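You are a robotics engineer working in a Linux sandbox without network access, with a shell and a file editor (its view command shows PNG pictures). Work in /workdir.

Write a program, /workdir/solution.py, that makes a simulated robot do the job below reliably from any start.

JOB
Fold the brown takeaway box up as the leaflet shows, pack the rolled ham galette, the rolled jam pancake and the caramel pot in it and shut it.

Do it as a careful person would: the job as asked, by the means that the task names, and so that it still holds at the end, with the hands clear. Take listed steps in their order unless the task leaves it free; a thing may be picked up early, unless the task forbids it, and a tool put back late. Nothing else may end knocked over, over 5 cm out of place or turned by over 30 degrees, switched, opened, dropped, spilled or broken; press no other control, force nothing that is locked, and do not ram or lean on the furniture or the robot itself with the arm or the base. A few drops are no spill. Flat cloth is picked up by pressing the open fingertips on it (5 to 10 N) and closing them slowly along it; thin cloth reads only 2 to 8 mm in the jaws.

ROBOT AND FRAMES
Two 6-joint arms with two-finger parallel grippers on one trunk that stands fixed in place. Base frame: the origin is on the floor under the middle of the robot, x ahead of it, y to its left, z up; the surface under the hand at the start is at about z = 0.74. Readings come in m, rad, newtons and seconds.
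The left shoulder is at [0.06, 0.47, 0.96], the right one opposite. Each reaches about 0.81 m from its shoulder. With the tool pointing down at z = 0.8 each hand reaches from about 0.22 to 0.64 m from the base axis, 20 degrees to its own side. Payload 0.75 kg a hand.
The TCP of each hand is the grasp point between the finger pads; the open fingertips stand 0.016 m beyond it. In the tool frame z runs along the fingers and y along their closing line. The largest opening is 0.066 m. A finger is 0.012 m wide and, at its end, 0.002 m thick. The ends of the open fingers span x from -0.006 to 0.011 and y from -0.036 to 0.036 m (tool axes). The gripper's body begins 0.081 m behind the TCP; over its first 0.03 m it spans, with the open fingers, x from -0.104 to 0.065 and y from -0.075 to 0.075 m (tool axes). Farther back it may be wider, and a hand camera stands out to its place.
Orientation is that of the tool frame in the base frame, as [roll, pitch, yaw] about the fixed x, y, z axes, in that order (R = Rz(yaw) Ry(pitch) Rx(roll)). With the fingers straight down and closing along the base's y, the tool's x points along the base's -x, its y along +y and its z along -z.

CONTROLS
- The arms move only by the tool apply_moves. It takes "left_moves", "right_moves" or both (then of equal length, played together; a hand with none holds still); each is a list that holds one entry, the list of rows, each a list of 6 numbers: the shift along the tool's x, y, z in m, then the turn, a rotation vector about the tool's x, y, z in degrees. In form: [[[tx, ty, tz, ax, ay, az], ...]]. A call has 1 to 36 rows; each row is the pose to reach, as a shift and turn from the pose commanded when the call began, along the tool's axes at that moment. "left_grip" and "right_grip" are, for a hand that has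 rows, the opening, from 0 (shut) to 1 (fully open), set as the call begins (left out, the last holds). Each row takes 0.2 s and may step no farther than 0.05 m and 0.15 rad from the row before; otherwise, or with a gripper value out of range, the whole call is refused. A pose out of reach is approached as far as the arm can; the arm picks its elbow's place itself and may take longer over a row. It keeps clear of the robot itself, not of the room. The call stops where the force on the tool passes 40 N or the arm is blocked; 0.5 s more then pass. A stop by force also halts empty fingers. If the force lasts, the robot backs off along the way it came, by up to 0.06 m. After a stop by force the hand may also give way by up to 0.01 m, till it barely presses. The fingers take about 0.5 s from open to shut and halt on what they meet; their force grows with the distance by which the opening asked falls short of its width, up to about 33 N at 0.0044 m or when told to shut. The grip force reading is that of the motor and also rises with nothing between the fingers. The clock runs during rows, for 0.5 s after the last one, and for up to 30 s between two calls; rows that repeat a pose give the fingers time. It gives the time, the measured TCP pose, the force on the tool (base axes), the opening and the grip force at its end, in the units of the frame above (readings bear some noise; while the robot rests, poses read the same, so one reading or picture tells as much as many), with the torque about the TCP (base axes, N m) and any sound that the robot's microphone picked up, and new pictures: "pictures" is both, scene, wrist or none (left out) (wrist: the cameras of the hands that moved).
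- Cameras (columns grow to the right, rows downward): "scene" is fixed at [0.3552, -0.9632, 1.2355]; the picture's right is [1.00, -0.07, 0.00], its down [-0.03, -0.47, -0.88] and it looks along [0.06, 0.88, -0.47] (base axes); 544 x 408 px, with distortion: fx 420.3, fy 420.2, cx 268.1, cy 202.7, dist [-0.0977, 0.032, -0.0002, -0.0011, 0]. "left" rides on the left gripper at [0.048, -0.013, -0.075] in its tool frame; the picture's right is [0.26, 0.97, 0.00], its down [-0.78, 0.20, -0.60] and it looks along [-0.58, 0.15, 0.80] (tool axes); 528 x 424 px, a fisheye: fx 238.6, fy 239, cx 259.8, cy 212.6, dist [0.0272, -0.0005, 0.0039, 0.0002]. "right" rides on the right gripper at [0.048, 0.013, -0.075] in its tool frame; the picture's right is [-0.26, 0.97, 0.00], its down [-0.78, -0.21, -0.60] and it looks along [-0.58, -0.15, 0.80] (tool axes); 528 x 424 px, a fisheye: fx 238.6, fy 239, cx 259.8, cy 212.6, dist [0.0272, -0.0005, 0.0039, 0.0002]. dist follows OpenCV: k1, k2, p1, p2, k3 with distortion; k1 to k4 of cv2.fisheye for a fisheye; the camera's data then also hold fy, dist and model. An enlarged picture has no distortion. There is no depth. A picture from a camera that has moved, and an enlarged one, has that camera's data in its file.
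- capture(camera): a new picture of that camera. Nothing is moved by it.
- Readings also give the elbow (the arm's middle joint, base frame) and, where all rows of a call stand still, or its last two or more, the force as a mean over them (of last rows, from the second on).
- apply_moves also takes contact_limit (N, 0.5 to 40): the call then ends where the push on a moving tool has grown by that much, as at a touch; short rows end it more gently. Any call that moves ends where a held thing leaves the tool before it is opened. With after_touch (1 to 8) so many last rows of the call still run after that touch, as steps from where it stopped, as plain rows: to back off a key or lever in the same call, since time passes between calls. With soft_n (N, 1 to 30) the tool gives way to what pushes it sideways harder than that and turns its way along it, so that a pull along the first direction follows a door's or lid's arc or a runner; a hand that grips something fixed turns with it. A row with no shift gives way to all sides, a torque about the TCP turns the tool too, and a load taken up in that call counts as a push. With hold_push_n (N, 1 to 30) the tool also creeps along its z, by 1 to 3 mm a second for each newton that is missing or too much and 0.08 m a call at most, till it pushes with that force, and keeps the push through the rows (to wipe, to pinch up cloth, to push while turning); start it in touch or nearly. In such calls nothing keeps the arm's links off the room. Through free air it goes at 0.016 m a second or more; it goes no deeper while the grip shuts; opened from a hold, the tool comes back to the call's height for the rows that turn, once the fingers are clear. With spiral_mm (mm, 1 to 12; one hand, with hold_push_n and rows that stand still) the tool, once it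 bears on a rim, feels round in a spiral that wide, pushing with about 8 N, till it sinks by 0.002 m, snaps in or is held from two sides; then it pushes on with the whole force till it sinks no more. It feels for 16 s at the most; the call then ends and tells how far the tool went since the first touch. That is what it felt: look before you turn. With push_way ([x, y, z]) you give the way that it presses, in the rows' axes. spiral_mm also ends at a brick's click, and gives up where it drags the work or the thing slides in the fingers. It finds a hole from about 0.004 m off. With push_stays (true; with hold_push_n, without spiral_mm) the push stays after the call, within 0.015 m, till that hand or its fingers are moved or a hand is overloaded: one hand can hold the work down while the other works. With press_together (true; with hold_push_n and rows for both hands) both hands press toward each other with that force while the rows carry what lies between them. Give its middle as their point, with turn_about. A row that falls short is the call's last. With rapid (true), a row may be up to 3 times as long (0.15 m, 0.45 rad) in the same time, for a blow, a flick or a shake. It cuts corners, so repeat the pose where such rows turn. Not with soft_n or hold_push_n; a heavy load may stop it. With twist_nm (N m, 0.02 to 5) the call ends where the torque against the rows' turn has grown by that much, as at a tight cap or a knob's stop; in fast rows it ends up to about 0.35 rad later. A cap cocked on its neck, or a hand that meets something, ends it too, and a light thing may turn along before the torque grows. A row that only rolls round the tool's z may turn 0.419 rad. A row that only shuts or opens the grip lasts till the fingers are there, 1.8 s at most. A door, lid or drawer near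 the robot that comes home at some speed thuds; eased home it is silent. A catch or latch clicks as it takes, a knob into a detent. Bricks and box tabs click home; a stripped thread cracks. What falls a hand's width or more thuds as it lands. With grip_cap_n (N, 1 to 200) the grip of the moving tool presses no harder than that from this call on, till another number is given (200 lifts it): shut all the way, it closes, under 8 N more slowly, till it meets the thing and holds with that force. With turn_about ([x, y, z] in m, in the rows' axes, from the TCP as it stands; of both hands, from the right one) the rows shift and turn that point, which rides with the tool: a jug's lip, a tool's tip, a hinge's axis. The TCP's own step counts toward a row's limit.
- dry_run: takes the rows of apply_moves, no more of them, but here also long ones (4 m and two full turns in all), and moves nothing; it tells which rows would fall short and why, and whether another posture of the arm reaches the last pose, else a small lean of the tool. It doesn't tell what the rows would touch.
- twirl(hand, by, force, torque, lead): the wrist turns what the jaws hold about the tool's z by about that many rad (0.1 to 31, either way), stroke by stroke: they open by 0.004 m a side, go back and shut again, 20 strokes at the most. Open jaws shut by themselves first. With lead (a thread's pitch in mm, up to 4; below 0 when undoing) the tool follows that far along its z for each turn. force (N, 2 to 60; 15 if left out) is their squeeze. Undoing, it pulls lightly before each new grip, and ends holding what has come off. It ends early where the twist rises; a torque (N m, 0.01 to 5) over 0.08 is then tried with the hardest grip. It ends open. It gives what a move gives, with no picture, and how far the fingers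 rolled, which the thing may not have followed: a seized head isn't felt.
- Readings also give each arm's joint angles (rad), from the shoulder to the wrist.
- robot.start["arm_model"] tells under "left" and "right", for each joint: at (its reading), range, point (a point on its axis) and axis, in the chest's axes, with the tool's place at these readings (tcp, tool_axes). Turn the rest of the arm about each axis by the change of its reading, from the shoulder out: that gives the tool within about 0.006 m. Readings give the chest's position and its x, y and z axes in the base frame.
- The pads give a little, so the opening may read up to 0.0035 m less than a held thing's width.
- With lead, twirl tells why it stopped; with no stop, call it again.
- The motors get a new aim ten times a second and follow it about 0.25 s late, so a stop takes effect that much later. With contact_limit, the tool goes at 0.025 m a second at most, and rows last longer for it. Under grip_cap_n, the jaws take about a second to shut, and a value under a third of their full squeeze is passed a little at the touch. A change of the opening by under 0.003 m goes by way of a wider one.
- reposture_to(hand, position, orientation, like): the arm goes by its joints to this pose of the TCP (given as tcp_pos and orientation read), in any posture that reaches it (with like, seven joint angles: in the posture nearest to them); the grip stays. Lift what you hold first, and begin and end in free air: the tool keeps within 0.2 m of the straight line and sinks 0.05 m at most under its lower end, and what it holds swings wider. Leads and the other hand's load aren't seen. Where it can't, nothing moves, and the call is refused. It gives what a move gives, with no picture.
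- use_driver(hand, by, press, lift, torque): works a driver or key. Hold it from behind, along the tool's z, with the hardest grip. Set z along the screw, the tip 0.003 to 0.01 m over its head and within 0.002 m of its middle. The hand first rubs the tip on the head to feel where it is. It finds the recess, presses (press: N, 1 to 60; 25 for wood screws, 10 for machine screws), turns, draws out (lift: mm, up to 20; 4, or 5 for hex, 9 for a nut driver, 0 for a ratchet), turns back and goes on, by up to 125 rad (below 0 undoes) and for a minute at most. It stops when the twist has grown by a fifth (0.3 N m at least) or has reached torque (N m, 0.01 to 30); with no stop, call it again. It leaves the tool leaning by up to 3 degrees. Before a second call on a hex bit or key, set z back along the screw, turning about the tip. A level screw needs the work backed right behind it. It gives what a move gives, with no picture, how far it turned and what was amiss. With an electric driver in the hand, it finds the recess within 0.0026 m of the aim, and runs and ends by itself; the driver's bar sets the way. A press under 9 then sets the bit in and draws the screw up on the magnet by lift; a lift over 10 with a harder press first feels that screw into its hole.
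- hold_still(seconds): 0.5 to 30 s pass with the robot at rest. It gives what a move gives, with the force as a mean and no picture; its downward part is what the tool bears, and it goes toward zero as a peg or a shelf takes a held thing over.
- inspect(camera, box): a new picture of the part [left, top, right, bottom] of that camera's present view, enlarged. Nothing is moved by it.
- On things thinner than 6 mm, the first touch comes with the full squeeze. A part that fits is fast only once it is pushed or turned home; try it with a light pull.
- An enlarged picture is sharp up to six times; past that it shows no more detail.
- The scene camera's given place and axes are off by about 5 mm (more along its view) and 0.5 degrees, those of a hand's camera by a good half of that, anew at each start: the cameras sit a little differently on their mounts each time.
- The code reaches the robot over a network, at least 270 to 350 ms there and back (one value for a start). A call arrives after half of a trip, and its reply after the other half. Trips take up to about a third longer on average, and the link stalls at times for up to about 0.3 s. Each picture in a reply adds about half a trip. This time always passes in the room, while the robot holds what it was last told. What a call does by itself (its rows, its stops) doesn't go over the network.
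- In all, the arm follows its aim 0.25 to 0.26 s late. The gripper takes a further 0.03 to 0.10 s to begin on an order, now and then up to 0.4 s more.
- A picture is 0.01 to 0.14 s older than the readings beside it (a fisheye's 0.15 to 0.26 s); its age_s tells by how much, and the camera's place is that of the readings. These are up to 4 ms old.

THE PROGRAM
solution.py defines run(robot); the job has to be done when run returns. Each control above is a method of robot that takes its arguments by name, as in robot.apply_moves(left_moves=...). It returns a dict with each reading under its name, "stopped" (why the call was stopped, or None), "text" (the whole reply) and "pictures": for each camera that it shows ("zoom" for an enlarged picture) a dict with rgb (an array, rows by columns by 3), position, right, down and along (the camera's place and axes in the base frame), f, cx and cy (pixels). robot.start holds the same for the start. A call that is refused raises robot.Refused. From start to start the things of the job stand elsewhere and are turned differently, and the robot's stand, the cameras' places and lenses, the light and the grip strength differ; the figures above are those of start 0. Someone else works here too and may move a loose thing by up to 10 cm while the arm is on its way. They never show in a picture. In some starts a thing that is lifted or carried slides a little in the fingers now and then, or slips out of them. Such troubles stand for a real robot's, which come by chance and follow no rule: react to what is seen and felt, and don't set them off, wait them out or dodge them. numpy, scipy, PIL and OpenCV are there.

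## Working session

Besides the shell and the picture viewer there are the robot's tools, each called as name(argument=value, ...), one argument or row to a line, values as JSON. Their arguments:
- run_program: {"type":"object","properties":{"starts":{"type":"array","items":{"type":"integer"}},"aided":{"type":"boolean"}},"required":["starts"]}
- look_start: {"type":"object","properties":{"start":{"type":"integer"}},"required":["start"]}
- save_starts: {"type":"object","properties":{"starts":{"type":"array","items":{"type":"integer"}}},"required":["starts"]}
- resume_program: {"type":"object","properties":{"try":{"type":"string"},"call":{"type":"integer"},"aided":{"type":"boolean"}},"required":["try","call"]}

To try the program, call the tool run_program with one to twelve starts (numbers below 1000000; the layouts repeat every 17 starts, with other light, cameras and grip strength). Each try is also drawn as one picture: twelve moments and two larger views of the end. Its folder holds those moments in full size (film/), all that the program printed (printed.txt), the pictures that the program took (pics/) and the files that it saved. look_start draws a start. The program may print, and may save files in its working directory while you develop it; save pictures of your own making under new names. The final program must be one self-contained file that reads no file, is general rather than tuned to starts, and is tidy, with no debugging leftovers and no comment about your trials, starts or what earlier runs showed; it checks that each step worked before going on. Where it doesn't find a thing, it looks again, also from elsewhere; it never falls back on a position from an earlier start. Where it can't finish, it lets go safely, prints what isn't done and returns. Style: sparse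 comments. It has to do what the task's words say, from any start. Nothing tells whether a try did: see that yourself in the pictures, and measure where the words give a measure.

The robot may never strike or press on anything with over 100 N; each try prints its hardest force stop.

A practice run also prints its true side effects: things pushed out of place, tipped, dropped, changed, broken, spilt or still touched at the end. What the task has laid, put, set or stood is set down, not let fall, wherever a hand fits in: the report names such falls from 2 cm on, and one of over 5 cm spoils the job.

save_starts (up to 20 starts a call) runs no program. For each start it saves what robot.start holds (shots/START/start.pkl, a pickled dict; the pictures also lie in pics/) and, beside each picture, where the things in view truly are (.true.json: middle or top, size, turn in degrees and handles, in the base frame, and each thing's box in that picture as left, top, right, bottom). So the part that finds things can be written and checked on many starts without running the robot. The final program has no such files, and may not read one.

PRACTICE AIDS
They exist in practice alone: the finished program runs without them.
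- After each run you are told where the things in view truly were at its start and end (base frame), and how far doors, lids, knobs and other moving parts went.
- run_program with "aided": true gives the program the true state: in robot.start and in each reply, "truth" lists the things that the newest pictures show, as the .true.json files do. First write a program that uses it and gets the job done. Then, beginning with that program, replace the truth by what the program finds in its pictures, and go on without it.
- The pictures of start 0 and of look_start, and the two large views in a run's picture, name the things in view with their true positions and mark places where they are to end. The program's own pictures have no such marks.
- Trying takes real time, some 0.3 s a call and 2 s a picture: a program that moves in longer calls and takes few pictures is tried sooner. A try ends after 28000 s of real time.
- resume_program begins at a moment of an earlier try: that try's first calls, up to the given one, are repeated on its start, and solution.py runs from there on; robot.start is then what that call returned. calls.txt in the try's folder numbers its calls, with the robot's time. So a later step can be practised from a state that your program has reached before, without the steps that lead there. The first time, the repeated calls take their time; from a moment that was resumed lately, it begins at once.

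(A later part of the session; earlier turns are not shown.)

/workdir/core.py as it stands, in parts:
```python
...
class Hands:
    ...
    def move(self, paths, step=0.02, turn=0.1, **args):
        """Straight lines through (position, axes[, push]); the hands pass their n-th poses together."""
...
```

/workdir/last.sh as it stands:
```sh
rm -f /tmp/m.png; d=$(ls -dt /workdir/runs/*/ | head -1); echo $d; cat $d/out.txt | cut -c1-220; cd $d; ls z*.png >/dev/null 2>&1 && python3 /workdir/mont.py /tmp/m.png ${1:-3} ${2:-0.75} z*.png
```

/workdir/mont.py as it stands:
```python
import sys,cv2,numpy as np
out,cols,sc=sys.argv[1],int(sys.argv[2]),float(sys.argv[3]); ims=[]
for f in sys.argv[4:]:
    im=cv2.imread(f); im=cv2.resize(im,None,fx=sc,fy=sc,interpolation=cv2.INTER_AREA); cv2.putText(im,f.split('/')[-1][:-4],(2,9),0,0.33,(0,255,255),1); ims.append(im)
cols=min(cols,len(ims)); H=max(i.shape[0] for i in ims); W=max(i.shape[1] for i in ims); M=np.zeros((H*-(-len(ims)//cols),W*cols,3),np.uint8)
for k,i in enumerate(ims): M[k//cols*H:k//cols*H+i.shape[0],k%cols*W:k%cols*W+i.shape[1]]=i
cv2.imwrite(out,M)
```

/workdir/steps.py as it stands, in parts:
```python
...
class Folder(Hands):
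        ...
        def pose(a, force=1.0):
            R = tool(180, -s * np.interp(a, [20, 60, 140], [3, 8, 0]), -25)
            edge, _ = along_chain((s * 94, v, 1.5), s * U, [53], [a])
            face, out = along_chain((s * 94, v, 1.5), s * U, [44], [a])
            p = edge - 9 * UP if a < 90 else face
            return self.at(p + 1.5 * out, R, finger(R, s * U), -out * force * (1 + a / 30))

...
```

resume_program(
  try="009_start12",
  call=6,
  aided=true,
)

```text
start 12: the program ran to its end; ended at 39 s after 12 calls; force stops 0; side effects: none; picture: runs/030_start12/film.png
truly, at the start (base frame, m): brown takeaway box middle [0.4, -0.122, 0.741], turned 179.0 degrees; rolled ham galette middle [0.539, 0.119, 0.752], turned 26.0 degrees; brown takeaway box inside top [0.4, -0.124, 0.743], turned 179.0 degrees; rolled jam pancake middle [0.425, 0.163, 0.752], turned -98.0 degrees; caramel pot middle [0.336, 0.225, 0.749], turned 149.0 degrees; brown takeaway box inner wall middle [0.402, 0.048, 0.741], turned to -0.0 degrees (shut 90.0, open 0.0); brown takeaway box wall top middle [0.402, 0.019, 0.741], turned to -0.0 degrees (shut 90.0, open 0.0); brown takeaway box front wall middle [0.401, -0.011, 0.741], turned to -0.0 degrees (shut 90.0, open 0.0); brown takeaway box right front ear middle [0.281, -0.01, 0.741], turned to -0.0 degrees (shut 90.0, open 0.0); brown takeaway box right side middle [0.279, -0.12, 0.741], turned to 0.0 degrees (shut 90.0, open 0.0); brown takeaway box left front ear middle [0.522, -0.014, 0.741], turned to -0.0 degrees (shut 90.0, open 0.0); brown takeaway box right back ear middle [0.278, -0.23, 0.741], turned to 0.0 degrees (shut 90.0, open 0.0); brown takeaway box back wall middle [0.398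, -0.233, 0.741], turned to -0.0 degrees (shut 90.0, open 0.0); brown takeaway box right lid wing middle [0.287, -0.34, 0.741], turned to 0.0 degrees (shut 90.0, open 0.0); brown takeaway box left side middle [0.52, -0.124, 0.741], turned to 0.0 degrees (shut 90.0, open 0.0); brown takeaway box lid middle [0.397, -0.338, 0.741], turned to 0.0 degrees (shut 90.0, open 0.0)
truly, at the end (base frame, m): brown takeaway box middle [0.403, -0.115, 0.747], turned -179.0 degrees; rolled ham galette middle [0.541, 0.119, 0.752], turned 27.0 degrees; brown takeaway box inside top [0.403, -0.117, 0.748], turned -179.0 degrees; rolled jam pancake middle [0.425, 0.163, 0.752], turned -98.0 degrees; caramel pot middle [0.336, 0.225, 0.749], turned 149.0 degrees; brown takeaway box left back ear middle [0.523, -0.223, 0.762], turned to 1.7 degrees (shut 90.0, open 0.0); brown takeaway box back wall middle [0.405, -0.226, 0.748], turned to -2.9 degrees (shut 90.0, open 0.0); brown takeaway box left side middle [0.522, -0.113, 0.759], turned to 20.8 degrees (shut 90.0, open 0.0); brown takeaway box front wall middle [0.402, -0.005, 0.744], turned to 0.7 degrees (shut 90.0, open 0.0); brown takeaway box left lid wing middle [0.517, -0.333, 0.748], turned to 0.1 degrees (shut 90.0, open 0.0); brown takeaway box wall top middle [0.401, 0.025, 0.744], turned to 0.0 degrees (shut 90.0, open 0.0); brown takeaway box right front ear middle [0.281, -0.007, 0.742], turned to 1.2 degrees (shut 90.0, open 0.0); brown takeaway box inner wall middle [0.401, 0.055, 0.744], turned to 0.0 degrees (shut 90.0, open 0.0); brown takeaway box right side middle [0.283, -0.117, 0.744], turned to 0.2 degrees (shut 90.0, open 0.0); brown takeaway box lid middle [0.407, -0.332, 0.746], turned to 0.6 degrees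 (shut 90.0, open 0.0); brown takeaway box left front ear middle [0.52, -0.003, 0.756], turned to 0.1 degrees (shut 90.0, open 0.0)
truly, parts that move: brown takeaway box inner wall turns from 90 (shut) to 0 (open) degrees: -0 at the start, -0 to -0 on the way, 0 at the end; brown takeaway box wall top turns from 90 (shut) to 0 (open) degrees: -0 at the start, -0 to -0 on the way, 0 at the end; brown takeaway box front wall turns from 90 (shut) to 0 (open) degrees: -0 at the start, -0 to 0.7 on the way, 0.7 at the end; brown takeaway box right front ear turns from 90 (shut) to 0 (open) degrees: -0 at the start, -0 to 1.2 on the way, 1.2 at the end; brown takeaway box right side turns from 90 (shut) to 0 (open) degrees: 0 at the start, 0 to 0.2 on the way, 0.2 at the end; brown takeaway box left front ear turns from 90 (shut) to 0 (open) degrees: -0 at the start, -0 to 0.1 on the way, 0.1 at the end; brown takeaway box right back ear turns from 90 (shut) to 0 (open) degrees: 0 at the start, 0 to 0 on the way, 0 at the end; brown takeaway box back wall turns from 90 (shut) to 0 (open) degrees: -0 at the start, -2.9 to -0 on the way, -2.9 at the end
```

```bash
cd /workdir && sh last.sh 4 0.55 | grep -v '!!'
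```

```text
/workdir/runs/030_start12/
pinch [ 122.7 -105.    -0.4] 0.0467 [6.2, 2.6, 15.5]
#16 t34 locate {} box [ 396.  -114.4    0.2]
   >> stopped in row 4 (right hand): the held thing left the tool; the commanded pose is now the measured one
EXC Stopped('stopped in row 4 (right hand): the held thing left the tool; the commanded pose is now the measured one') ['go:b.pinch_ear(1); b.drag(h,(0.395,-0.115,0)); b.locate(); b.st', 'start_side:self.move({h: [pose(a
```

View /tmp/m.png

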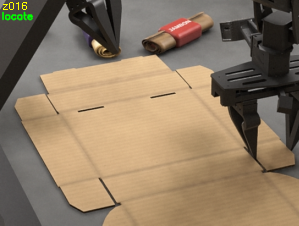

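```bash
cd /workdir && ls && cat mk.sh last.sh
```

```text
cal.pkl
calib.pkl
core.py
dev.py
exp.py
flat.py
kin.py
last.sh
lib0.py
mk.sh
mont.py
pics
rect0.py
runs
shots
solution.py
start0
steps.py
t.py
t2.py
t3.py
t4.py
t5.py
t6.py
vis.py
cd /workdir; cat core.py steps.py dev.py exp.py > solution.py; DRY=1 python3 -c "import solution; solution.dry()" 2>&1 | grep -E '!!|   q |Error|Failed|line |^D ' | cut -c1-200
rm -f /tmp/m.png; d=$(ls -dt /workdir/runs/*/ | head -1); echo $d; cat $d/out.txt | cut -c1-220; cd $d; ls z*.png >/dev/null 2>&1 && python3 /workdir/mont.py /tmp/m.png ${1:-3} ${2:-0.75} z*.png
```

```bash
cd /workdir && cat core.py
```

```text
import cv2
import numpy as np
from scipy.optimize import least_squares
from scipy.spatial.transform import Rotation

HANDS = ("left", "right")
UP = np.array([0.0, 0.0, 1.0])
OPENING = 0.066
TIP = np.array([0.0025, 0.0, 0.016])
STIFFNESS = np.array([350.0, 250.0, 250.0, 80.0, 110.0, 30.0])


class Failed(Exception):
    pass


class Stopped(Failed):
    pass


def unit(v):
    v = np.asarray(v, float)
    return v / np.linalg.norm(v)


def rot(v):
    return cv2.Rodrigues(np.asarray(v, float))[0]


def log(R):
    return Rotation.from_matrix(R).as_rotvec()


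def rx(a):
    c, s = np.cos(a), np.sin(a)
    return np.array([[1, 0, 0], [0, c, -s], [0, s, c]])


def ry(a):
    c, s = np.cos(a), np.sin(a)
    return np.array([[c, 0, s], [0, 1, 0], [-s, 0, c]])


def rz(a):
    c, s = np.cos(a), np.sin(a)
    return np.array([[c, -s, 0], [s, c, 0], [0, 0, 1]])


def frame(z, y):
    z = unit(z)
    y = unit(y - z * (z @ y))
    return np.column_stack([np.cross(y, z), y, z])


def read_pose(reply, hand):
    R = Rotation.from_euler("xyz", reply[hand + "_orientation"]).as_matrix()
    return np.array(reply[hand + "_tcp_pos"], float), R


def hand_balls():
    """Spheres (tool frame) that cover the gripper's body, its cameras and the wrist."""
    balls = [(x, y, -93, 14) for x in (-8, 8) for y in range(-63, 64, 18)]
    balls += [(0, 0, z, 36) for z in range(-125, -215, -25)]
    balls += [(50, y, -82, 18) for y in (-12, 12)]
    balls += [(x, y, -115, 22) for x in (-45, -68, -90) for y in (-6, 6)]
    return np.array(balls) / 1000


def finger_balls():
    """Spheres that cover the finger on the tool's +y, from its pad outward."""
    balls = []
    for back in (6, 14, 24, 36, 50, 66, 82):
        r = min(1.5 + 0.47 * back, 26) / 2
        half = min(5.5 + 0.34 * back, 27)
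        balls += [(x + 2.5 * (back < 40), r, 16 - back, r) for x in (r - half, 0, half - r)]
    return np.array(balls) / 1000


BODY, FINGER = hand_balls(), finger_balls()


class Arm:
    """Kinematics, calibration and servo state of one arm."""

    def __init__(self, start, hand):
        model = start["arm_model"][hand]
        P = np.array(model["point"])
        self.hand = hand
        self.shoulder = P[1] + np.round(start["chest position"], 3)
        self.upper = np.linalg.norm(P[3] - P[1])
        self.fore = np.linalg.norm(P[5] - P[3])
        self.tool = np.linalg.norm(model["tcp"] - P[5])
        out = unit((P[5] - P[1]) * [1, 1, 0])
        self.limits = np.delete(model["range"], 2, 0)
        self.bend = np.arctan2((P[3] - P[1]) @ out, (P[3] - P[1])[2]) - model["at"][1]
        # joint zeros (6), camera mount (6), arm base (6)
        self.cal = np.zeros(18)
        self.bias = np.zeros(6)
        self.width = start[hand + "_gripper_width"]
        self.resync(start)

    def resync(self, reply):
        self.cmd = read_pose(reply, self.hand)
        self.aim = self.q = self.ik(*self.cmd)
        self.way = np.zeros(6)
        self.push = np.zeros(3)

    def chain(self, q):
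        A = rz(q[0])
        elbow = self.shoulder + A @ ry(q[1] + self.bend)[:, 2] * self.upper
        F = A @ ry(q[1] + q[2])
        wrist = elbow + F[:, 2] * self.fore
        R = F @ rz(q[3]) @ ry(q[4]) @ rz(q[5])
        return wrist + R[:, 2] * self.tool, R, elbow, wrist

    def ik(self, p, R):
        a, b = self.upper, self.fore
        d = p - R[:, 2] * self.tool - self.shoulder
        drop = np.arccos(d[2] / np.linalg.norm(d))
        L = min(np.linalg.norm(d), a + b - 1e-5)
        upper = drop - np.arccos((a * a + L * L - b * b) / (2 * a * L))
        fore = drop + np.arccos((b * b + L * L - a * a) / (2 * b * L))
        waist = np.arctan2(d[1], d[0])
        M = (rz(waist) @ ry(fore)).T @ R
        return np.array([waist, upper - self.bend, fore - upper + self.bend, np.arctan2(M[1, 2], M[0, 2]),
                         np.arccos(np.clip(M[2, 2], -1, 1)), np.arctan2(M[2, 1], -M[2, 0])])

    def pose(self, q=None, cal=None):
        """Where the TCP truly is at these joint readings."""
        cal = self.cal if cal is None else cal
        p, R = self.chain((self.q if q is None else q) + cal[:6])[:2]
        B = rot(cal[12:15])
        return B @ (p - self.shoulder) + self.shoulder + cal[15:], B @ R

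    def tip(self, q=None):
        p, R = self.pose(q)
        return p + R @ TIP

    def solve(self, p, R):
        B = rot(self.cal[12:15]).T
        return self.ik(B @ (p - self.shoulder - self.cal[15:]) + self.shoulder, B @ R) - self.cal[:6]

    def balls(self, q, width):
        p, R = self.pose(q)
        finger = FINGER + [0, width / 2, 0, 0]
        hand = np.vstack([finger, finger * [1, -1, 1, 1], BODY])
        hand[:, :3] = hand[:, :3] @ R.T + p
        elbow, wrist = self.chain(q + self.cal[:6])[2:]
        return np.vstack([hand, np.column_stack([np.linspace(elbow, wrist, 9), np.full(9, 0.036)])])

    def room(self, q):
        """Least distance of the joints from their limits and from the stretched elbow."""
        return min((q - self.limits[:, 0]).min(), (self.limits[:, 1] - q).min(), q[2] - self.bend - 0.2)

    def lead(self, q, way):
        """How far the command has to run ahead of the joints against friction, sag and the push."""
        p, R, elbow, wrist = self.chain(q)
        out = rz(q[0])[:, 0]
        e, w, t = ((x - self.shoulder) @ out for x in (elbow, wrist, wrist + 0.07 * R[:, 2]))
        load = 9.8 * (0.91 * e + 0.375 * w + 0.75 * t)
        friction = np.array([2, 2 * load + 1, 8, 4, 5, 4])
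        sag = np.array([0, -2 - 4.2 * max(load - 5.5, 0), 1.5 * (load - 5.5), 0, 0, 0])
        side = rz(q[0])[:, 1]
        F = rz(q[0]) @ ry(q[1] + q[2])
        axes = np.array([UP, side, side, F[:, 2], F @ rz(q[3])[:, 1], R[:, 2]])
        levers = p + R @ TIP - np.array([self.shoulder, self.shoulder, elbow, wrist, wrist, wrist])
        give = np.cross(axes, levers) @ self.push / STIFFNESS
        return 1e-3 * (friction * way + sag) + self.bias + give

    def order(self, q, push):
        self.way = np.clip(self.way + (q - self.aim) / 0.0015, -1, 1)
        self.aim, self.push = q, push
        self.cmd = self.chain(q + self.lead(q, self.way))[:2]
        return self.cmd


class Hands:
    """Moves both arms along paths of true poses."""

    def __init__(self, robot):
        self.robot = robot
        self.arms = {h: Arm(robot.start, h) for h in HANDS}
        self.reply = robot.start

    def call(self, name, **args):
        reply = getattr(self.robot, name)(**args)
        if "left_tcp_pos" in reply:
            self.reply = reply
            for hand, arm in self.arms.items():
                arm.q = arm.ik(*read_pose(reply, hand))
        return reply

    def move(self, paths, step=0.02, turn=0.1, **args):
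        """Straight lines through (position, axes[, push]); the hands pass their n-th poses together."""
        paths = {h: p if isinstance(p, list) else [p] for h, p in paths.items()}
        at = {h: (*a.pose(a.aim), a.push) for h, a in self.arms.items()}
        rows = {h: [] for h in paths}
        for i in range(max(map(len, paths.values()))):
            to = {h: (*p[min(i, len(p) - 1)], np.zeros(3))[:3] for h, p in paths.items()}
            legs = {h: (to[h][0] - at[h][0], log(at[h][1].T @ to[h][1]), to[h][2] - at[h][2]) for h in paths}
            n = max((np.linalg.norm(leg, axis=1) / [step, turn, 6.0]).max() for leg in legs.values())
            n = max(1, int(np.ceil(n - 1e-6)))
            for h, (d, w, df) in legs.items():
                p, R, f = at[h]
                rows[h] += [(self.arms[h].solve(p + d * t, R @ rot(w * t)), f + df * t) for t in np.arange(1, n + 1) / n]
            at = to
        return self.play(rows, **args)

    def swing(self, goals, **args):
        """Straight lines of the fingertips through free air; the wrist turns by its joints."""
        ends = {h: self.arms[h].solve(*g[:2]) for h, g in goals.items()}
        tips = {h: (self.arms[h].tip(self.arms[h].aim), g[0] + g[1] @ TIP) for h, g in goals.items()}
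        n = 2 + int(max(max(np.abs(ends[h] - self.arms[h].aim)[[0, 3, 4, 5]].sum() / 0.12,
                            np.linalg.norm(tips[h][1] - tips[h][0]) / 0.03) for h in goals))
        rows = {h: [] for h in goals}
        for h, (a, b) in tips.items():
            arm = self.arms[h]
            for t in np.append(np.arange(1, n) / n, [1 - 0.3 / n, 1]):
                R = arm.pose(arm.aim + (ends[h] - arm.aim) * t)[1]
                rows[h].append((arm.solve(a + (b - a) * t - R @ TIP, R), np.zeros(3)))
        return self.play(rows, free=True, **args)

    def play(self, rows, wait=0, free=False, grip=None, pictures=None, **args):
        count = max(map(len, rows.values())) + wait
        rows = {h: r + [r[-1]] * (count - len(r)) for h, r in rows.items()}
        for h, r in rows.items():
            if min(self.arms[h].room(q) for q, _ in r) < 0:
                raise Failed(f"the {h} arm does not reach {min((q for q, _ in r), key=self.arms[h].room).round(2)}")
        begin = {h: self.arms[h].cmd for h in rows}
        orders = {h: [] for h in rows}
        for i in range(count):
            legs = {}
            for h in rows:
                p0, R0 = self.arms[h].cmd
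                p, R = self.arms[h].order(*rows[h][i])
                legs[h] = p0, R0, p - p0, log(R0.T @ R)
            n = 1 + int(max((np.linalg.norm(leg[2:], axis=1) / [0.048, 0.145]).max() for leg in legs.values()))
            for h, (p0, R0, d, w) in legs.items():
                orders[h] += [(p0 + d * t, R0 @ rot(w * t)) for t in np.arange(1, n + 1) / n]
        count = len(orders[h])
        for first in range(0, count, 36):
            request = dict(args)
            if pictures and first + 36 >= count:
                request["pictures"] = pictures
            for h in rows:
                p0, R0 = orders[h][first - 1] if first else begin[h]
                request[h + "_moves"] = [[np.append(R0.T @ (p - p0), np.degrees(log(R0.T @ R))).tolist()
                                          for p, R in orders[h][first:first + 36]]]
                if grip and h in grip:
                    self.arms[h].width = grip[h]
                    request[h + "_grip"] = float(np.clip(grip[h] / OPENING, 0, 1))
            reply = self.call("apply_moves", **request)
            if reply["stopped"]:
                for arm in self.arms.values():
                    arm.resync(reply)
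                raise Stopped(reply["stopped"])
        if free:
            for h in rows:
                arm = self.arms[h]
                arm.bias += 0.6 * np.clip(arm.aim - arm.q, -0.012, 0.012)
        return reply

    def settle(self, *hands, tol=0.0012, tries=2):
        for _ in range(tries):
            off = [a for a in map(self.arms.get, hands) if np.linalg.norm(a.pose()[0] - a.pose(a.aim)[0]) > tol]
            if not off:
                return
            rows = {a.hand: [(a.aim, a.push)] for a in off}
            for a in off:
                a.aim = a.q
            self.play(rows, free=True, wait=1)
```

```bash
cd /workdir && cat steps.py && cat dev.py && cat exp.py
```

```text
U, V = np.eye(3)[:2]
rad = np.radians


def tool(jaws, lean_u=0.0, lean_v=0.0):
    """Fingers down and closing along the bearing `jaws`; the wrist leans toward +u and +v (degrees)."""
    upright = frame(-UP, rz(rad(jaws))[:, 0])
    a, b = ry(rad(lean_u)), rx(-rad(lean_v))
    return (a @ b if abs(upright[0, 1]) > 0.7 else b @ a) @ upright


def finger(R, toward, width=OPENING):
    """The fingertip that lies on the given side, in the tool frame."""
    return TIP + [0, np.sign(R[:, 1] @ toward) * width / 2, 0]


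def turned(point, axis, centre, degrees):
    return np.add(centre, rot(axis * rad(degrees)) @ np.subtract(point, centre))


def along_chain(start, way, lengths, angles):
    """End point and outward normal of panels that hinge one on the other."""
    p, total = np.array(start, float), 0.0
    for length, angle in zip(lengths, angles):
        total += rad(angle)
        p = p + length * (way * np.cos(total) + UP * np.sin(total))
    return p, way * np.sin(total) - UP * np.cos(total)


class Folder(Hands):
    def at(self, uvz, R, point=TIP, push=(0, 0, 0)):
        """The tool pose that puts a point of the tool at a place of the box frame (mm)."""
        B = rz(self.box[2])
        return np.array([*self.box[:2], 0.74]) + B @ uvz / 1000 - B @ R @ point, B @ R, B @ np.array(push, float)

    def rise(self, hand, height, **args):
        arm = self.arms[hand]
        p, R = arm.pose(arm.aim)
        self.move({hand: (p + UP * max(0.74 + height / 1000 - arm.tip(arm.aim)[2], 0), R)}, **args)

    def press_floor(self, hand, u, v, R, force=13):
        self.swing({hand: self.at((u, v, 75), R)}, grip={hand: 0})
        self.move({hand: [self.at((u, v, z), R) for z in (20, 10, 5)] + [self.at((u, v, 3), R, push=-force * UP)]})

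    def pinch_ear(self, s):
        """Takes a flat back ear by its two long edges; the inner fingertip drops into the slit beside it."""
        h, R = "right", tool(180)
        u, v = s * 120.7, -104
        lean = tool(180, 1.5 * s)
        self.swing({h: self.at((u, v, 25), lean)}, grip={h: 0.058}, grip_cap_n=200)
        self.move({h: self.at((u, v, 8), lean)}, step=0.005, free=True)
        self.settle(h)
        self.move({h: [self.at((u, v, 3), lean), self.at((u, v, 1), lean, push=-3 * UP)]}, step=0.002)
        self.move({h: self.at((u, v, 1), lean, push=-3 * UP)}, grip={h: 0.0475}, wait=2)
        down = self.at((u, v, -1.5), R, push=-5 * UP)
        self.move({h: [self.at((u, v, 1), R, push=-3 * UP), down]}, step=0.001)
        self.move({h: down}, grip={h: 0}, grip_cap_n=16, wait=2)
        print("pinch", self.tip(h), self.reply[h + "_gripper_width"], self.reply[h + "_ft_force"])

    def drag(self, hand, goal, lift=0.004):
        arm = self.arms[hand]
        p, R = arm.pose()
        here = np.array([*self.box[:2], 0])
        path = []
        for t in np.linspace(0, 1, 6):
            x, y, turn = (np.array(goal) - self.box) * t
            path.append((here + [x, y, lift] + rz(turn) @ (p - here), rz(turn) @ R))
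        self.box = np.array(goal, float)
        self.move({hand: path + [(path[-1][0] - lift * UP, path[-1][1])]}, step=0.012, turn=0.06)

    def start_side(self, s):
        """Turns the pinched ear about its inner edge, which leaves the side wall off the table."""
        h = "right"
        inner = finger(tool(180), -s * U, 0.047)
        pose = lambda a: self.at((s * 97.2, -104, -1 + 3 * np.sin(rad(a))), tool(180, -s * a), inner, -4 * UP)
        self.move({h: [pose(a) for a in np.linspace(6, 48, 8)]}, turn=0.11)
        self.move({h: [pose(a) for a in (40, 32, 25)]}, turn=0.14)
        self.move({h: pose(25)[:2]}, grip={h: 0.06}, grip_cap_n=200, wait=1)
        self.rise(h, 70)

    def fold_side(self, s):
        h, v = "right", -30

        def pose(a, force=1.0):
            R = tool(180, -s * np.interp(a, [20, 60, 140], [3, 8, 0]), -25)
            edge, _ = along_chain((s * 94, v, 1.5), s * U, [53], [a])
            face, out = along_chain((s * 94, v, 1.5), s * U, [44], [a])
            p = edge - 9 * UP if a < 90 else face
            return self.at(p + 1.5 * out, R, finger(R, s * U), -out * force * (1 + a / 30))

        p, R, _ = pose(20)
        aside = p + rz(self.box[2]) @ U * s * 0.01
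        self.swing({h: (aside + 0.05 * UP, R)}, grip={h: OPENING})
        self.move({h: [(aside, R)] + [pose(a) for a in np.linspace(20, 168, 16)]}, step=0.01, wait=1)
        self.mark("over", h, finger(tool(180), s * U))
        self.move({h: [pose(a, 0) for a in np.linspace(160, 70, 7)]})
        self.rise(h, 75)

    def take_side(self, hand, s, v, R):
        """Holds a side wall between the fingers, with a fingertip on the floor of the box."""
        self.swing({hand: self.at((s * 94, v, 75), R)}, grip={hand: 0.03})
        self.move({hand: self.at((s * 94, v, 12), R)}, step=0.012, free=True)
        self.move({hand: self.at((s * 94, v, 11), R)}, grip={hand: 0}, wait=3)
        self.move({hand: [self.at((s * 94, v, 6), R), self.at((s * 94, v, 4), R, push=-6 * UP)]}, step=0.003)

    def fold_ear(self, hand, s, e, R):
        """One fingertip carries the ear round; then the jaws squeeze it against its side wall."""
        peg = finger(R, -s * U)
        hinge = np.array([s * 94, e * 80.7, 40])

        def place(a, r=42):
            way = e * V * np.cos(rad(a)) - s * U * np.sin(rad(a))
            out = s * U * np.cos(rad(a)) + e * V * np.sin(rad(a))
            return hinge + r * way + out * np.interp(a, [0, 60, 120, 180], [9, 9, 5, 1.5])

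        self.swing({hand: self.at(place(-15) + 35 * UP, R, peg)}, grip={hand: OPENING})
        self.move({hand: [self.at(place(a), R, peg) for a in np.linspace(-15, 140, 12)]}, step=0.01)
        self.mark("round", hand, peg)
        shut = self.at((s * (94 - 6), e * (80.7 - 41), 40), R)
        self.move({hand: shut}, grip={hand: 0.012}, step=0.004, wait=2)
        self.mark("squeezed", hand)
        self.move({hand: self.at(place(110), R, peg)}, grip={hand: OPENING}, step=0.007)
        self.move({hand: self.at(place(80), R, peg)})
        self.rise(hand, 75)
import pickle, copy, os, re
np.set_printoptions(precision=4,suppress=True,linewidth=170)
SHORT={'front wall':'F','wall top':'T','inner wall':'I','right side':'Sn','left side':'Sp','right front ear':'EFn','left front ear':'EFp','back wall':'B','right back ear':'EBn','left back ear':'EBp','lid':'L','right lid wing':'Wn','left lid wing':'Wp','lid flap':'K'}
def angles(r):
    return {SHORT[x['name'][19:]]:round(x['now']) for x in r.get('truth') or [] if x['name'][19:] in SHORT}
def true_box(r):
    T={x['name'][19:]:x for x in r.get('truth') or [] if x['name'].startswith('brown')}
    ref={'':(0,0),'front wall':(0,84),'right side':(-94,0),'left side':(94,0),'back wall':(0,-84)}
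    ks=[k for k in ref if k in T]
    if len(ks)<2: return None
    A=np.array([complex(*ref[k]) for k in ks])*1e-3;B=np.array([complex(*T[k]['pivot' if k else 'centre'][:2]) for k in ks])
    a=np.angle(((B-B.mean())*np.conj(A-A.mean())).sum()); c=B.mean()-A.mean()*np.exp(1j*a)
    return np.array([c.real,c.imag,a])
class Dev(Folder):
    def __init__(s,robot):
        super().__init__(robot); s.log=[]; s.box=true_box(robot.start); s.n=0
    def call(s,name,**k):
        r=super().call(name,**k); s.n+=1
        b=true_box(r)
        if b is not None: s.box=b
        s.log.append((s.n,name,k,r,copy.deepcopy({h:a.__dict__ for h,a in s.arms.items()}),s.box))
        for l in r['text'].split('\n'):
            if 'out of reach' in l or not re.match(r'(left|right|chest|time|[0-9.]+ times)',l): print('   >>',l)
        return r
    def play(s,rows,**k):
        n=max(map(len,rows.values())); g=k.get('grip') or {}; m={}
        for i in range(n):
            Q={h:rows[h][min(i,len(rows[h])-1)][0] if h in rows else a.aim for h,a in s.arms.items()}
            Bs={h:a.balls(Q[h],max(a.width,g.get(h,0))) for h,a in s.arms.items()}
            A,B=Bs.values(); c={'arms':(np.linalg.norm(A[:,None,:3]-B[:,:3],axis=2)-A[:,None,3]-B[:,3]).min()}
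            for h in rows:
                A=Bs[h]; c[h[0]+'table']=(A[42:,2]-A[42:,3]).min()-0.743
                c[h[0]+'plat']=(np.hypot(np.maximum(A[:,0]-0.18,0),np.maximum(np.abs(A[:,2]-0.81)-0.02,0))-A[:,3]).min()
                c[h[0]+'room']=s.arms[h].room(Q[h])/4
            m={k_:min(v,m.get(k_,9)) for k_,v in c.items()}
        bad={k_:int(v*1e3) for k_,v in m.items() if v<0.015}
        if bad:
            import traceback
            print('  !!',s.n+1,[f.name+':'+f.line[:50] for f in traceback.extract_stack() if f.name not in('move','swing','play','run','<module>','settle')][-1],bad)
        if DRY and min(v for k_,v in m.items() if 'room' in k_)<0:
            for h in rows: print('     q',h,min((q for q,_ in rows[h]),key=s.arms[h].room).round(2)); s.arms[h].limits=s.arms[h].limits*9
            r=super().play(rows,**k)
            for h in rows: s.arms[h].limits=s.arms[h].limits/9
            return r
        return super().play(rows,**k)
    def resume(s,d,n):
        e=[x for x in pickle.load(open(f'/workdir/runs/{d}/log.pkl','rb')) if x[0]==n][0]; [s.arms[h].__dict__.update(e[4][h]) for h in HANDS]; s.box=e[5]; s.n=n
        if DRY: s.robot.r={k:v for k,v in e[3].items() if k!='truth'}
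        if e[3].get('stopped'): [a.resync(e[3]) for a in s.arms.values()]
    def mark(s,tag,h=None,pt=TIP,at=(0,0,30),rad=0.19):
        s.zoom(at,rad,tag=(tag,s.reply[h+'_gripper_width']) if h else tag,h=h,pt=pt)
    def locate(s,tag='locate'): s.mark(tag)
    def save(s): pickle.dump(s.log,open('log.pkl','wb'))
    def P(s,uvz,R,pt=TIP,f=(0,0,0)):
        B=rz(s.box[2]); R=B@R
        return np.array([*s.box[:2],0.74])+B@np.array(uvz)*1e-3-R@pt,R,B@np.array(f,float)
    def tip(s,h,pt=TIP):
        p,R=s.arms[h].pose(); return np.round(rz(s.box[2]).T@(p+R@pt-[*s.box[:2],0.74])*1e3,1)
    def zoom(s,uvz=(0,0,30),rad=0.2,tag='',h=None,pt=TIP):
        if DRY: return
        c=SCENE; d=s.P(uvz,np.eye(3),np.zeros(3))[0]-c['position']; z=d@c['along']
        u=d@c['right']/z*c['f']+c['cx']; v=d@c['down']/z*c['f']+c['cy']; k=rad/z*c['f']
        r=s.call('inspect',camera='scene',box=[int(max(0,u-k)),int(max(0,v-k*.75)),int(min(544,u+k)),int(min(408,v+k*.75))])
        im=r['pictures']['zoom']['rgb'][:,:,::-1].copy(); cv2.putText(im,str(tag),(3,35),0,0.6,(0,255,0),2); cv2.imwrite('z%03d.png'%s.n,im)
        print('#%d t%.0f'%(s.n,s.reply['time']),tag,{k:v for k,v in angles(r).items() if v},'box',np.round(s.box*[1e3,1e3,57.3],1),*((s.tip(h,pt),s.reply[h+'_ft_force']) if h else ()))
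DRY=bool(os.environ.get('DRY'))
class Fake:
    def __init__(s): s.start=pickle.load(open(f'/workdir/shots/{START}/start.pkl','rb')); s.r=dict(s.start)
    def __getattr__(s,name):
        def f(**k):
            s.r=dict(s.r,stopped=None,text='time')
            for h,a in s.b.arms.items():
                p,R=a.chain(a.aim)[:2]; s.r[h+'_tcp_pos']=p; s.r[h+'_orientation']=Rotation.from_matrix(R).as_euler('xyz'); s.r[h+'_gripper_width']=a.width; s.r[h+'_ft_force']=s.r[h+'_ft_torque']=[0,0,0]
            return s.r
        return f
def dry():
    r=Fake(); r.b=b=Dev(r); go(b)
def run(robot):
    global SCENE
    b=Dev(robot)
    SCENE=pickle.load(open(f'/workdir/shots/{START}/start.pkl','rb'))['pictures']['scene']
    import io,contextlib,traceback
    with open('out.txt','w') as f, contextlib.redirect_stdout(f):
        try: go(b)
        except Exception as e: print('EXC',repr(e),[f.name+':'+f.line[:60] for f in traceback.extract_tb(e.__traceback__) if f.name not in('run','move','play','call','_answer')])
        finally: b.save()
rad=np.radians
def tool_old(az,tilt,yaz):
    """leaning by tilt with the wrist toward azimuth az; closing line toward yaz"""
    a=rad(az); return rot(np.array([-np.sin(a),np.cos(a),0])*rad(tilt))@frame(-UP,np.array([np.cos(rad(yaz)),np.sin(rad(yaz)),0]))
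def wzoom(b,h,uvz,k=45,tag=''):
    if DRY: return {}
    a=b.arms[h]; p,R=a.pose(); sg=1 if h=='right' else -1
    d=R.T@(b.P(uvz,np.eye(3),np.zeros(3))[0]-p)-[0.048,0.013*sg,-0.075]
    x,y,z=d@[-0.26*sg,0.97,0],d@[-0.78,-0.205*sg,-0.6],d@[-0.58,-0.15*sg,0.8]; r=np.hypot(x,y); t=np.arctan2(r,z)
    u,v=260+243*t*x/r,212+243*t*y/r
    r=b.call('inspect',camera=h,box=[int(max(0,u-k)),int(max(0,v-k)),int(min(528,u+k)),int(min(424,v+k))])
    im=r['pictures']['zoom']['rgb'][:,:,::-1].copy(); cv2.putText(im,str(tag),(3,35),0,0.6,(0,255,0),2); cv2.imwrite('z%03d.png'%b.n,im)
    return {SHORT[x['name'][19:]]:x['now'] for x in r.get('truth') or [] if x['name'][19:] in SHORT and abs(x['now'])>0.15}
def hold_old(b,h,u,v,f,RH,z=3):
    b.swing({h:b.P((u,v,30),RH)},grip={h:0}); b.move({h:b.P((u,v,z+5),RH)},step=0.005,free=True)
    b.move({h:[b.P((u,v,z),RH),b.P((u,v,z),RH,f=(0,0,-f))]},step=0.003); print('hold',b.tip(h),b.reply[h+'_ft_force'])
START=12
def go(b):
    b.resume('009_start12',6); h='right'
    b.rise('left',80)
    b.pinch_ear(1); b.drag(h,(0.395,-0.115,0)); b.locate(); b.start_side(1); b.locate()
    b.pinch_ear(-1); b.start_side(-1); b.locate()
    b.press_floor('left',0,40,tool(20,-15,40))
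    for s in(-1,1): b.fold_side(s); b.locate()
    b.rise('left',80)
    b.swing({'left':b.at((0,120,80),tool(0,0,40))})
    b.take_side(h,-1,-25,tool(180,0,-25)); b.locate()
    for s in(1,-1): b.fold_ear('left',s,1,tool(0,0,40)); b.locate()
```

```bash
cd /workdir && python3 - <<'E'
s=open('steps.py').read()
s=s.replace("""        self.move({h: [pose(a) for a in (40, 32, 25)]}, turn=0.14)
        self.move({h: pose(25)[:2]}, grip={h: 0.06}, grip_cap_n=200, wait=1)
""","""        self.move({h: pose(35)[:2]}, grip={h: 0.06}, grip_cap_n=200, wait=1)
""")
open('steps.py','w').write(s)
E
sh mk.sh
```

```text
  !! 30 fold_side:self.move({h: [(aside, R)] + [pose(a) for a in np. {'arms': 14}
  !! 31 fold_side:self.move({h: [pose(a, 0) for a in np.linspace(160 {'arms': 14}
  !! 45 fold_ear:self.move({hand: shut}, grip={hand: 0.012}, step=0 {'lroom': 14}
  !! 50 fold_ear:self.move({hand: [self.at(place(a), R, peg) for a  {'lplat': 9}
```

View /workdir/start0/pics/000_scene.png

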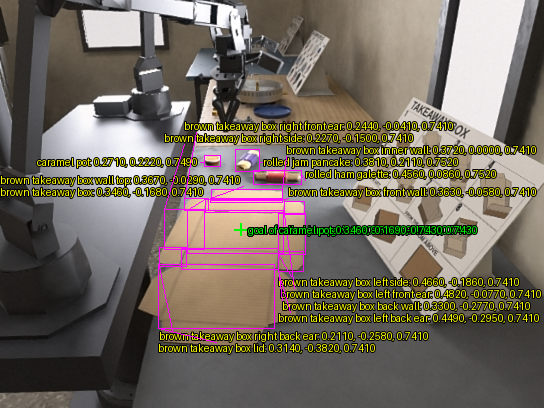

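resume_program(
  try="009_start12",
  call=6,
  aided=true,
)

```text
start 12: the program ran to its end; ended at 37 s after 10 calls; force stops 0; side effects: none; picture: runs/031_start12/film.png
truly, at the start (base frame, m): brown takeaway box middle [0.4, -0.122, 0.741], turned 179.0 degrees; rolled ham galette middle [0.539, 0.119, 0.752], turned 26.0 degrees; brown takeaway box inside top [0.4, -0.124, 0.743], turned 179.0 degrees; rolled jam pancake middle [0.425, 0.163, 0.752], turned -98.0 degrees; caramel pot middle [0.336, 0.225, 0.749], turned 149.0 degrees; brown takeaway box inner wall middle [0.402, 0.048, 0.741], turned to -0.0 degrees (shut 90.0, open 0.0); brown takeaway box wall top middle [0.402, 0.019, 0.741], turned to -0.0 degrees (shut 90.0, open 0.0); brown takeaway box front wall middle [0.401, -0.011, 0.741], turned to -0.0 degrees (shut 90.0, open 0.0); brown takeaway box right front ear middle [0.281, -0.01, 0.741], turned to -0.0 degrees (shut 90.0, open 0.0); brown takeaway box right side middle [0.279, -0.12, 0.741], turned to 0.0 degrees (shut 90.0, open 0.0); brown takeaway box left front ear middle [0.522, -0.014, 0.741], turned to -0.0 degrees (shut 90.0, open 0.0); brown takeaway box right back ear middle [0.278, -0.23, 0.741], turned to 0.0 degrees (shut 90.0, open 0.0); brown takeaway box back wall middle [0.398, -0.233, 0.741], turned to -0.0 degrees (shut 90.0, open 0.0); brown takeaway box right lid wing middle [0.287, -0.34, 0.741], turned to 0.0 degrees (shut 90.0, open 0.0); brown takeaway box left side middle [0.52, -0.124, 0.741], turned to 0.0 degrees (shut 90.0, open 0.0); brown takeaway box lid middle [0.397, -0.338, 0.741], turned to 0.0 degrees (shut 90.0, open 0.0)
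truly, at the end (base frame, m): brown takeaway box middle [0.4, -0.117, 0.742], turned 180.0 degrees; rolled ham galette middle [0.54, 0.119, 0.752], turned 27.0 degrees; brown takeaway box inside top [0.4, -0.118, 0.743], turned 180.0 degrees; rolled jam pancake middle [0.425, 0.163, 0.752], turned -98.0 degrees; caramel pot middle [0.336, 0.225, 0.749], turned 149.0 degrees; brown takeaway box left back ear middle [0.52, -0.227, 0.75], turned to 5.8 degrees (shut 90.0, open 0.0); brown takeaway box back wall middle [0.4, -0.227, 0.742], turned to -0.5 degrees (shut 90.0, open 0.0); brown takeaway box left side middle [0.521, -0.117, 0.746], turned to 9.5 degrees (shut 90.0, open 0.0); brown takeaway box front wall middle [0.401, -0.006, 0.742], turned to 0.4 degrees (shut 90.0, open 0.0); brown takeaway box left lid wing middle [0.509, -0.337, 0.742], turned to 0.1 degrees (shut 90.0, open 0.0); brown takeaway box wall top middle [0.401, 0.024, 0.742], turned to 0.0 degrees (shut 90.0, open 0.0); brown takeaway box right front ear middle [0.28, -0.006, 0.742], turned to 0.6 degrees (shut 90.0, open 0.0); brown takeaway box inner wall middle [0.401, 0.053, 0.742], turned to 0.0 degrees (shut 90.0, open 0.0); brown takeaway box lid middle [0.399, -0.333, 0.742], turned to 0.1 degrees (shut 90.0, open 0.0); brown takeaway box right side middle [0.28, -0.116, 0.742], turned to 0.2 degrees (shut 90.0, open 0.0); brown takeaway box left front ear middle [0.521, -0.007, 0.746], turned to 0.0 degrees (shut 90.0, open 0.0)
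truly, parts that move: brown takeaway box inner wall turns from 90 (shut) to 0 (open) degrees: -0 at the start, -0 to -0 on the way, 0 at the end; brown takeaway box wall top turns from 90 (shut) to 0 (open) degrees: -0 at the start, -0 to -0 on the way, 0 at the end; brown takeaway box front wall turns from 90 (shut) to 0 (open) degrees: -0 at the start, -0 to 0.4 on the way, 0.4 at the end; brown takeaway box right front ear turns from 90 (shut) to 0 (open) degrees: -0 at the start, -0 to 0.6 on the way, 0.6 at the end; brown takeaway box right side turns from 90 (shut) to 0 (open) degrees: 0 at the start, 0 to 0.2 on the way, 0.2 at the end; brown takeaway box left front ear turns from 90 (shut) to 0 (open) degrees: -0 at the start, -0 to -0 on the way, 0 at the end; brown takeaway box right back ear turns from 90 (shut) to 0 (open) degrees: 0 at the start, 0 to 0 on the way, 0 at the end; brown takeaway box back wall turns from 90 (shut) to 0 (open) degrees: -0 at the start, -0.5 to -0 on the way, -0.5 at the end
```

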